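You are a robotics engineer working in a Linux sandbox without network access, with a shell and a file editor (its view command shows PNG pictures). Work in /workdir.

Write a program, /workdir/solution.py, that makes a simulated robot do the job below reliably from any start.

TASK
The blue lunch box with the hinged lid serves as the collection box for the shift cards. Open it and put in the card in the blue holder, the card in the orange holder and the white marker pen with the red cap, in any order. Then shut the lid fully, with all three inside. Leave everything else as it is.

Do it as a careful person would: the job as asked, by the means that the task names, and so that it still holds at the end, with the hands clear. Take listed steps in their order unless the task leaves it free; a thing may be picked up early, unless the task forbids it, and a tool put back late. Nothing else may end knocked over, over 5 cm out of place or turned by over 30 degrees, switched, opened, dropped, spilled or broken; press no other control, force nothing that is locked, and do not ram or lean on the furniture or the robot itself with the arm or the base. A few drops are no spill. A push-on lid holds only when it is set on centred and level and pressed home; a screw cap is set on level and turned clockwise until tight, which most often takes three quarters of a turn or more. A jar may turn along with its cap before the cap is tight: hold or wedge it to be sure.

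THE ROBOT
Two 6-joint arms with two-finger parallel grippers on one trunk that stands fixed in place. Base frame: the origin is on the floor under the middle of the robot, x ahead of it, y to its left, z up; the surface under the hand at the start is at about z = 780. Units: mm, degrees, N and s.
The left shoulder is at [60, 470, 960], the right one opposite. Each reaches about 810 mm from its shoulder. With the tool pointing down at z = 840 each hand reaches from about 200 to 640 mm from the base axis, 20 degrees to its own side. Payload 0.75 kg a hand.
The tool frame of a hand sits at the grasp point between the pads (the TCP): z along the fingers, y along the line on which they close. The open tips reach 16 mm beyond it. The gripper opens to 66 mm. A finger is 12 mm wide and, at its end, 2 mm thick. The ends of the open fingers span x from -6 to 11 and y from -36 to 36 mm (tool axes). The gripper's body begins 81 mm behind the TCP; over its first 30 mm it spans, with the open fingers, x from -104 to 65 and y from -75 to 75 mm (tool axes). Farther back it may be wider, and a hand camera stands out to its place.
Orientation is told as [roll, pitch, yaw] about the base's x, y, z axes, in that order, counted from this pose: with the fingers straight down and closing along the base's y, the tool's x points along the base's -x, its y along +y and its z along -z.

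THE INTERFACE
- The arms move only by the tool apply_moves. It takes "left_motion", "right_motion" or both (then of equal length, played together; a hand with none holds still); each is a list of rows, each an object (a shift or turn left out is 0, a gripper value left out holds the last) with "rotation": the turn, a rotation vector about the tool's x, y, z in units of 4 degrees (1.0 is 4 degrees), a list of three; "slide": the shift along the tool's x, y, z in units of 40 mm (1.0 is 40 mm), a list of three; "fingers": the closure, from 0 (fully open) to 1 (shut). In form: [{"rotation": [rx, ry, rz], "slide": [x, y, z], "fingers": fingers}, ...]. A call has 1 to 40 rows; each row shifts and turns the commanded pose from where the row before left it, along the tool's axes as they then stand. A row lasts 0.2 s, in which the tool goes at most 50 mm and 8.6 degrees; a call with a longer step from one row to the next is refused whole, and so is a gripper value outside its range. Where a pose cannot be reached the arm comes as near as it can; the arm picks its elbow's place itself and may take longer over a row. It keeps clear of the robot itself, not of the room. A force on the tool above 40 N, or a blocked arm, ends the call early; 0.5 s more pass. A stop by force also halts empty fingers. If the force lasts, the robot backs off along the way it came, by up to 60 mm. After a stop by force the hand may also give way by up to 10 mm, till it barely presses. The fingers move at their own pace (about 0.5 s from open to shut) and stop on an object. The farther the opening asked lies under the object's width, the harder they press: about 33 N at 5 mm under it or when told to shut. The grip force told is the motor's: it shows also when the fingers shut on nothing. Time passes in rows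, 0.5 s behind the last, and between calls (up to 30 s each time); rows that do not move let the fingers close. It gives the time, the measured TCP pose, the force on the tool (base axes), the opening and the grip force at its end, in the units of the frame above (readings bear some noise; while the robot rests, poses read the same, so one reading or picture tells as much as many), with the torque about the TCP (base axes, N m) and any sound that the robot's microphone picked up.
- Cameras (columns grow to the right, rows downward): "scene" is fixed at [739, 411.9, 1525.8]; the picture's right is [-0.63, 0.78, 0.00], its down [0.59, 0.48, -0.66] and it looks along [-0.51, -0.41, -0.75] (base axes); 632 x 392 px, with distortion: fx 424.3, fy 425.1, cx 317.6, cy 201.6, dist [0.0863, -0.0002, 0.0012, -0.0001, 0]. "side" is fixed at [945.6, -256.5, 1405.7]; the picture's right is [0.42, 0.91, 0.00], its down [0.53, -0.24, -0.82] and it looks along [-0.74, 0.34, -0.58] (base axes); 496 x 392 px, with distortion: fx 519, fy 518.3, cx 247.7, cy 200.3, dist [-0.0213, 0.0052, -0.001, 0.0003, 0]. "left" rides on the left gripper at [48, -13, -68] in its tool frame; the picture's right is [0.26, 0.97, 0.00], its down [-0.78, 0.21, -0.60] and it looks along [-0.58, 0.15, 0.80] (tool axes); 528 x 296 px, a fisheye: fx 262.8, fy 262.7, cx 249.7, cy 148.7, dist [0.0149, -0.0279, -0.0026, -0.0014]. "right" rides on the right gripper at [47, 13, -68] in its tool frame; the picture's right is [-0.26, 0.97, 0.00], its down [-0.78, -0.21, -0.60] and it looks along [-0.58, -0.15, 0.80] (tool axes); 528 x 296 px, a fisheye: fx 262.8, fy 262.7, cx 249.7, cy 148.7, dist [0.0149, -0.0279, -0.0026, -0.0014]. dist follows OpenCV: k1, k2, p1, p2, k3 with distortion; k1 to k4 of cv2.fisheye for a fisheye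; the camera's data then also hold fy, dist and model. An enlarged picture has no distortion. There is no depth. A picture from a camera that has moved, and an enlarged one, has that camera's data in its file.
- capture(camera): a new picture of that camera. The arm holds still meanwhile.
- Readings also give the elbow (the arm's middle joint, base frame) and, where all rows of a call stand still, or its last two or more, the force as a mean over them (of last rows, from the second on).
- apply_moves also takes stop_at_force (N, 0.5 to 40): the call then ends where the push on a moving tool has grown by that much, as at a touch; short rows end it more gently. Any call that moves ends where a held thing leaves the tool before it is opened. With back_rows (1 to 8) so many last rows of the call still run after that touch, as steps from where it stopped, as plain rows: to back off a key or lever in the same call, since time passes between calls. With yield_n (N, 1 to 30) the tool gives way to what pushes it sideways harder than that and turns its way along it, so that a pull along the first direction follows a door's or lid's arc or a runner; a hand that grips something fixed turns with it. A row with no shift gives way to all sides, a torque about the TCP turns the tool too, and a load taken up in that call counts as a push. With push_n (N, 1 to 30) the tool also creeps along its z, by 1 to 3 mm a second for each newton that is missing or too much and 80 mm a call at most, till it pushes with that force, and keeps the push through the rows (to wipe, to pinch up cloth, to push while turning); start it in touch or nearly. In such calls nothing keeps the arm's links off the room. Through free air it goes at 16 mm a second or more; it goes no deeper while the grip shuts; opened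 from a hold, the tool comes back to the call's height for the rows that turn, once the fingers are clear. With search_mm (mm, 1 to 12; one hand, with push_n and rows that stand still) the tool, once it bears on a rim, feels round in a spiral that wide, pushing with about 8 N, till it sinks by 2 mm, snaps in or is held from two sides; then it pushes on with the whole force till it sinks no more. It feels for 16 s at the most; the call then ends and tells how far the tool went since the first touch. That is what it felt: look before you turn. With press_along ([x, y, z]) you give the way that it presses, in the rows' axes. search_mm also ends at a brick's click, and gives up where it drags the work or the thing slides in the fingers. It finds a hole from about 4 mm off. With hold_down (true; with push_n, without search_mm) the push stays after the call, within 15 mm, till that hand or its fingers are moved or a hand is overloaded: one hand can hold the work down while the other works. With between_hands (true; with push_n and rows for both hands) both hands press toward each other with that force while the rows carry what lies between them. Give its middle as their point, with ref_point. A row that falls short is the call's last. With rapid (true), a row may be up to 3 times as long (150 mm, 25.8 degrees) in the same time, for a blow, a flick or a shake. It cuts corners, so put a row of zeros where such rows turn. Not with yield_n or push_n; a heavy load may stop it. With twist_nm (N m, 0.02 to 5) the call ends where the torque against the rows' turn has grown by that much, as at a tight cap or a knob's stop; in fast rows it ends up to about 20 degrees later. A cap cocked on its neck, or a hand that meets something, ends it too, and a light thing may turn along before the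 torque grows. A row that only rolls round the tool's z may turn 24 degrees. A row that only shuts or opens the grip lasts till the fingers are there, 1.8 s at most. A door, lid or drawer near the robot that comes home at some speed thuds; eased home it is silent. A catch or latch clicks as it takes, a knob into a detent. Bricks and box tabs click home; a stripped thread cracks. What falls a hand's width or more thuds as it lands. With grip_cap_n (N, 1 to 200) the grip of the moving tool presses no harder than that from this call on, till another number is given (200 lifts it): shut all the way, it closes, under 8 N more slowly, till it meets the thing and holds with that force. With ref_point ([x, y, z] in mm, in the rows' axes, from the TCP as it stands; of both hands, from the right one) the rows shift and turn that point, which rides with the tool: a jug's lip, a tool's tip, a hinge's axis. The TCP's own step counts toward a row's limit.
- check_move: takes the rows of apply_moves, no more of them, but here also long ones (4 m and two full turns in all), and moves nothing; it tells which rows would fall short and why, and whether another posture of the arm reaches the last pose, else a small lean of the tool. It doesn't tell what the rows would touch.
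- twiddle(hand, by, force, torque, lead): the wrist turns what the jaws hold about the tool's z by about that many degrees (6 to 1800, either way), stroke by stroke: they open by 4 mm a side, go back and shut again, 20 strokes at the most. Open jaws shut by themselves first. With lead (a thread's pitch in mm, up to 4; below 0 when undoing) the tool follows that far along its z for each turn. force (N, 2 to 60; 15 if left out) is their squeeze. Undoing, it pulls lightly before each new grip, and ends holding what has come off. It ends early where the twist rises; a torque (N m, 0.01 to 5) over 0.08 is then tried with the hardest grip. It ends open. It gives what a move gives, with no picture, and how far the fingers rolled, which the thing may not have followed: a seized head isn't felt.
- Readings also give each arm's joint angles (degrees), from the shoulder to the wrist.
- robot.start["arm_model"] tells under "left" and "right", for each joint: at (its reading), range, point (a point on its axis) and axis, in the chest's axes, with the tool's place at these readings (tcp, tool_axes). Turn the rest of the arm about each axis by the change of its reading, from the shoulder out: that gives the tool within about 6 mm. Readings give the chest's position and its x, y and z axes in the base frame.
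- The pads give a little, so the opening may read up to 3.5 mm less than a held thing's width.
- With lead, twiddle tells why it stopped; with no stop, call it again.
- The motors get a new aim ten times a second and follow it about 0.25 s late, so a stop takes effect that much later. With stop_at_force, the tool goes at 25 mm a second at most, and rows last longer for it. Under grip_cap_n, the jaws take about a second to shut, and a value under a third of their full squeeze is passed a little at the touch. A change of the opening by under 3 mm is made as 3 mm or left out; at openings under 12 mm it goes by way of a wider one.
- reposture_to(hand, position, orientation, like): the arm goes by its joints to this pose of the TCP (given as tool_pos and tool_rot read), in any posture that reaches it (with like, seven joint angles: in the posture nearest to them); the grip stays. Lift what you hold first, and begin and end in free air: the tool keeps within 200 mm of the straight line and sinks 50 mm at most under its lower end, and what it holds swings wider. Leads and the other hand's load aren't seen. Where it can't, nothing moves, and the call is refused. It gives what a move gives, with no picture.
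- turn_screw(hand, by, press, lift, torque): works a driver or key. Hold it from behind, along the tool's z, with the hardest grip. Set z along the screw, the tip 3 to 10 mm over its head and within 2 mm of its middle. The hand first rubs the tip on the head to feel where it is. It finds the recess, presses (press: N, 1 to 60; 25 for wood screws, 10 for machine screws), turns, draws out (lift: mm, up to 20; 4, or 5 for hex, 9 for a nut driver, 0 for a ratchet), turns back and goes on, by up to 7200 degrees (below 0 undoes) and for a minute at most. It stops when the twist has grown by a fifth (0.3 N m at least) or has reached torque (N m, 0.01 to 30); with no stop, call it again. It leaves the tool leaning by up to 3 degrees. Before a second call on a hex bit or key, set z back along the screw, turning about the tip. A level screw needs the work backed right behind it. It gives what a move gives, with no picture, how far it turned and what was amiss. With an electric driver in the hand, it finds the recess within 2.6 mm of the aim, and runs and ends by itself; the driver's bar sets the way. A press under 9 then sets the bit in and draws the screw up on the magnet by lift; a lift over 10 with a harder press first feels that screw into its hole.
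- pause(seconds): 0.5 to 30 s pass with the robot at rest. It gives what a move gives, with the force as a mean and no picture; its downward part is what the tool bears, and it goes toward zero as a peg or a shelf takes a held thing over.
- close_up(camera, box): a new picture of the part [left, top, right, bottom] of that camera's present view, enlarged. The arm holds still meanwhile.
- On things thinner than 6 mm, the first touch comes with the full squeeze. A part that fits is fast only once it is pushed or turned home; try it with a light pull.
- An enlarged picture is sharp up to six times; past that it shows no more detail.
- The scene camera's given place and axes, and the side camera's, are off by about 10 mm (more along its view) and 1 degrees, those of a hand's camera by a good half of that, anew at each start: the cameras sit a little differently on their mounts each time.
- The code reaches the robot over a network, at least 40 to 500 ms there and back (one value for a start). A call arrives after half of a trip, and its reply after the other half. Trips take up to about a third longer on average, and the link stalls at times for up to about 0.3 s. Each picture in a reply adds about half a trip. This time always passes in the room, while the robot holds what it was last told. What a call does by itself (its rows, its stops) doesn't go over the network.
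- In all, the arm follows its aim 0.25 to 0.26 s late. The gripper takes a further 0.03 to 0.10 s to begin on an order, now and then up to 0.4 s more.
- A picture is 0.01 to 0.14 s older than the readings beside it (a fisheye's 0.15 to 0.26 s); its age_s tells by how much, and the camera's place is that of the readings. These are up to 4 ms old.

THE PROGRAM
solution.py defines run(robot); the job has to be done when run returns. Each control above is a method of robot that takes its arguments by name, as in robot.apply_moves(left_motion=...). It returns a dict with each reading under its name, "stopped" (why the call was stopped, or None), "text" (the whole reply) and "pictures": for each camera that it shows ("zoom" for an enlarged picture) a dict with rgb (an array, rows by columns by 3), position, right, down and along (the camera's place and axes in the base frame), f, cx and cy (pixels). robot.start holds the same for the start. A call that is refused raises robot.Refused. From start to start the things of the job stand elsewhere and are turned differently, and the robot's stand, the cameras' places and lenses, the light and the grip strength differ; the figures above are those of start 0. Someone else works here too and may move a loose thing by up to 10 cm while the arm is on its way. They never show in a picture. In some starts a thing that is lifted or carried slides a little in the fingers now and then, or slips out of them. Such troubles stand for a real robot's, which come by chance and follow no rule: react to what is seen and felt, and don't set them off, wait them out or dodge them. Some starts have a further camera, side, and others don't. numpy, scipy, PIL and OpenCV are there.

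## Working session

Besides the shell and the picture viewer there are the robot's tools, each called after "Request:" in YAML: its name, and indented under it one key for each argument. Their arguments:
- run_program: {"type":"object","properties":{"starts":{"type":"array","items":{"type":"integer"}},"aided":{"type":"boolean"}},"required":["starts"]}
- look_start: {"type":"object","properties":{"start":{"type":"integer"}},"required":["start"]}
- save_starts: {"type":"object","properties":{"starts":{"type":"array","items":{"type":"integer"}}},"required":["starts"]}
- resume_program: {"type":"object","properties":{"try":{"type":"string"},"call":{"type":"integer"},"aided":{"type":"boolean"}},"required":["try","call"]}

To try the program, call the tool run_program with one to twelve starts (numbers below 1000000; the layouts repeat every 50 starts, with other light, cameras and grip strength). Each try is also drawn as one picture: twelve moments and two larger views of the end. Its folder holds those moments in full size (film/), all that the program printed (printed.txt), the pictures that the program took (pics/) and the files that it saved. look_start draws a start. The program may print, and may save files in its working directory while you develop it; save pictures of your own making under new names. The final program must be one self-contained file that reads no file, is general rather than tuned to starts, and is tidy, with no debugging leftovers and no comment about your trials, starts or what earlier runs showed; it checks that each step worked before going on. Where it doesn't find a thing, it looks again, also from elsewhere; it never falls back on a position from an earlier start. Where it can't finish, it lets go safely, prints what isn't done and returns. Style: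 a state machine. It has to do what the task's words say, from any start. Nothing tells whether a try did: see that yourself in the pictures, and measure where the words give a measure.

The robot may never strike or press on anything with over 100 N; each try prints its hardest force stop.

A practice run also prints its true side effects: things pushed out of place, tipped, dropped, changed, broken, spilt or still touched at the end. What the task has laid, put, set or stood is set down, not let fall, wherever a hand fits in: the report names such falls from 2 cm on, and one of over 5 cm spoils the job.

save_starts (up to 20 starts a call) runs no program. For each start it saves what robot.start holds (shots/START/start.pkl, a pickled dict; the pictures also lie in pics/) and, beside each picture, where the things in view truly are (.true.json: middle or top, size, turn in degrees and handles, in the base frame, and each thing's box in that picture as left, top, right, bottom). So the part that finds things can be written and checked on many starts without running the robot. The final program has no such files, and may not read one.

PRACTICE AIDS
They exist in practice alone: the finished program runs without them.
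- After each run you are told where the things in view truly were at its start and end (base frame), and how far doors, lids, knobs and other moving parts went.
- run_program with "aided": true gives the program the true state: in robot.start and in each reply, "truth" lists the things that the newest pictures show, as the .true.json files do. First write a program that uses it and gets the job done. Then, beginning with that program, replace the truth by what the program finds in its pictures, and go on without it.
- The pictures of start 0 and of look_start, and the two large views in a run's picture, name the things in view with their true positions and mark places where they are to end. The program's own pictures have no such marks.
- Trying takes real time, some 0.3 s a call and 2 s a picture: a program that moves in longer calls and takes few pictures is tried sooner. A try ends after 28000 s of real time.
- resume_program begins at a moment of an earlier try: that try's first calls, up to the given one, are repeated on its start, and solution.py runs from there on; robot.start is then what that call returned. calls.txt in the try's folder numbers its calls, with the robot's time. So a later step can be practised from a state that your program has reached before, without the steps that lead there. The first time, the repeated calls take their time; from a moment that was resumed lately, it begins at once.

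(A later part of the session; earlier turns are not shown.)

View /workdir/runs/046_start8824/film.png

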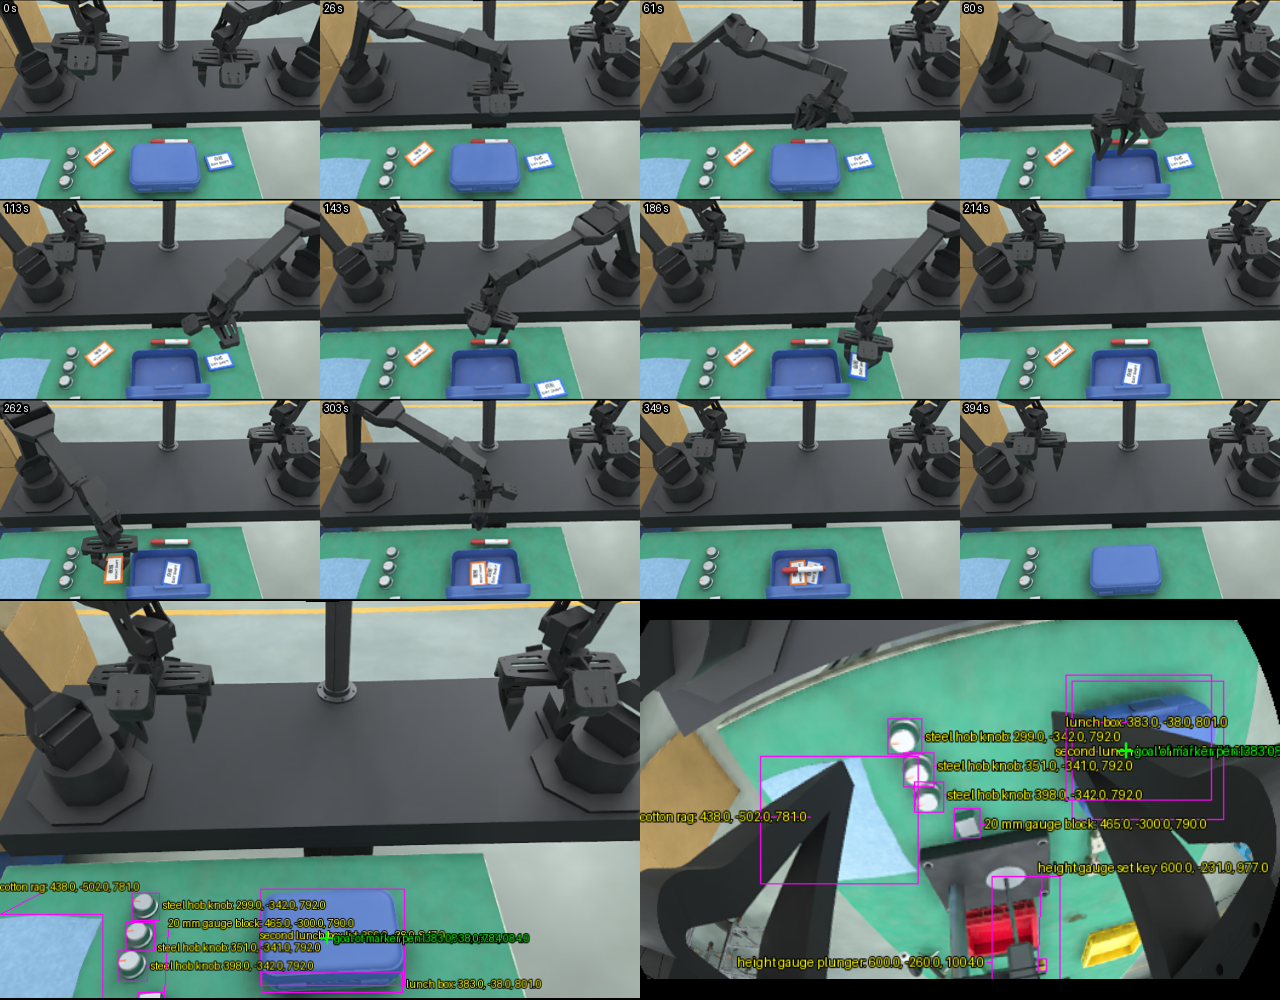

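View /workdir/runs/046_start11137/film.png

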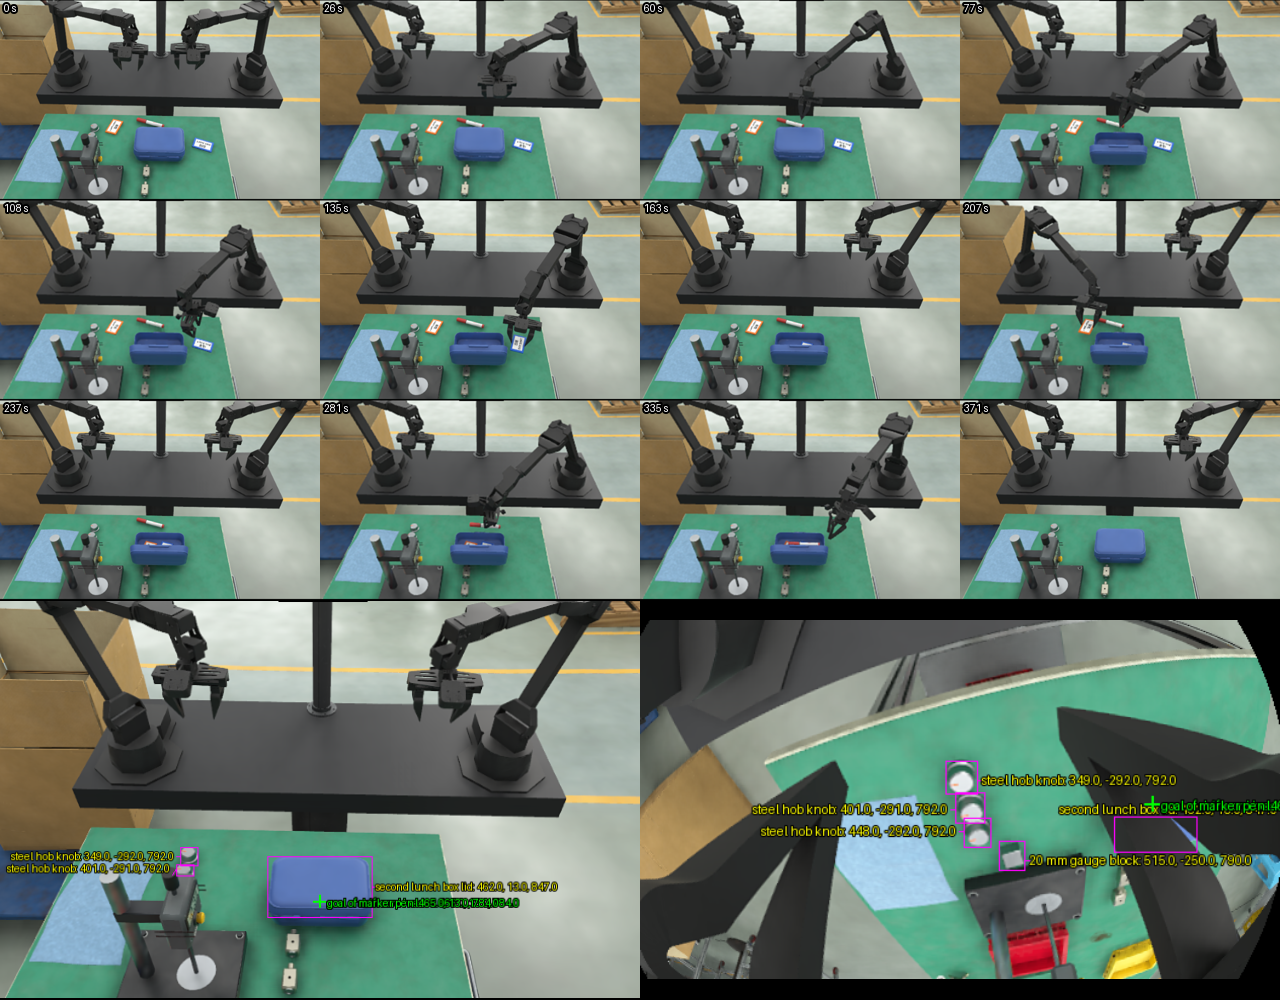

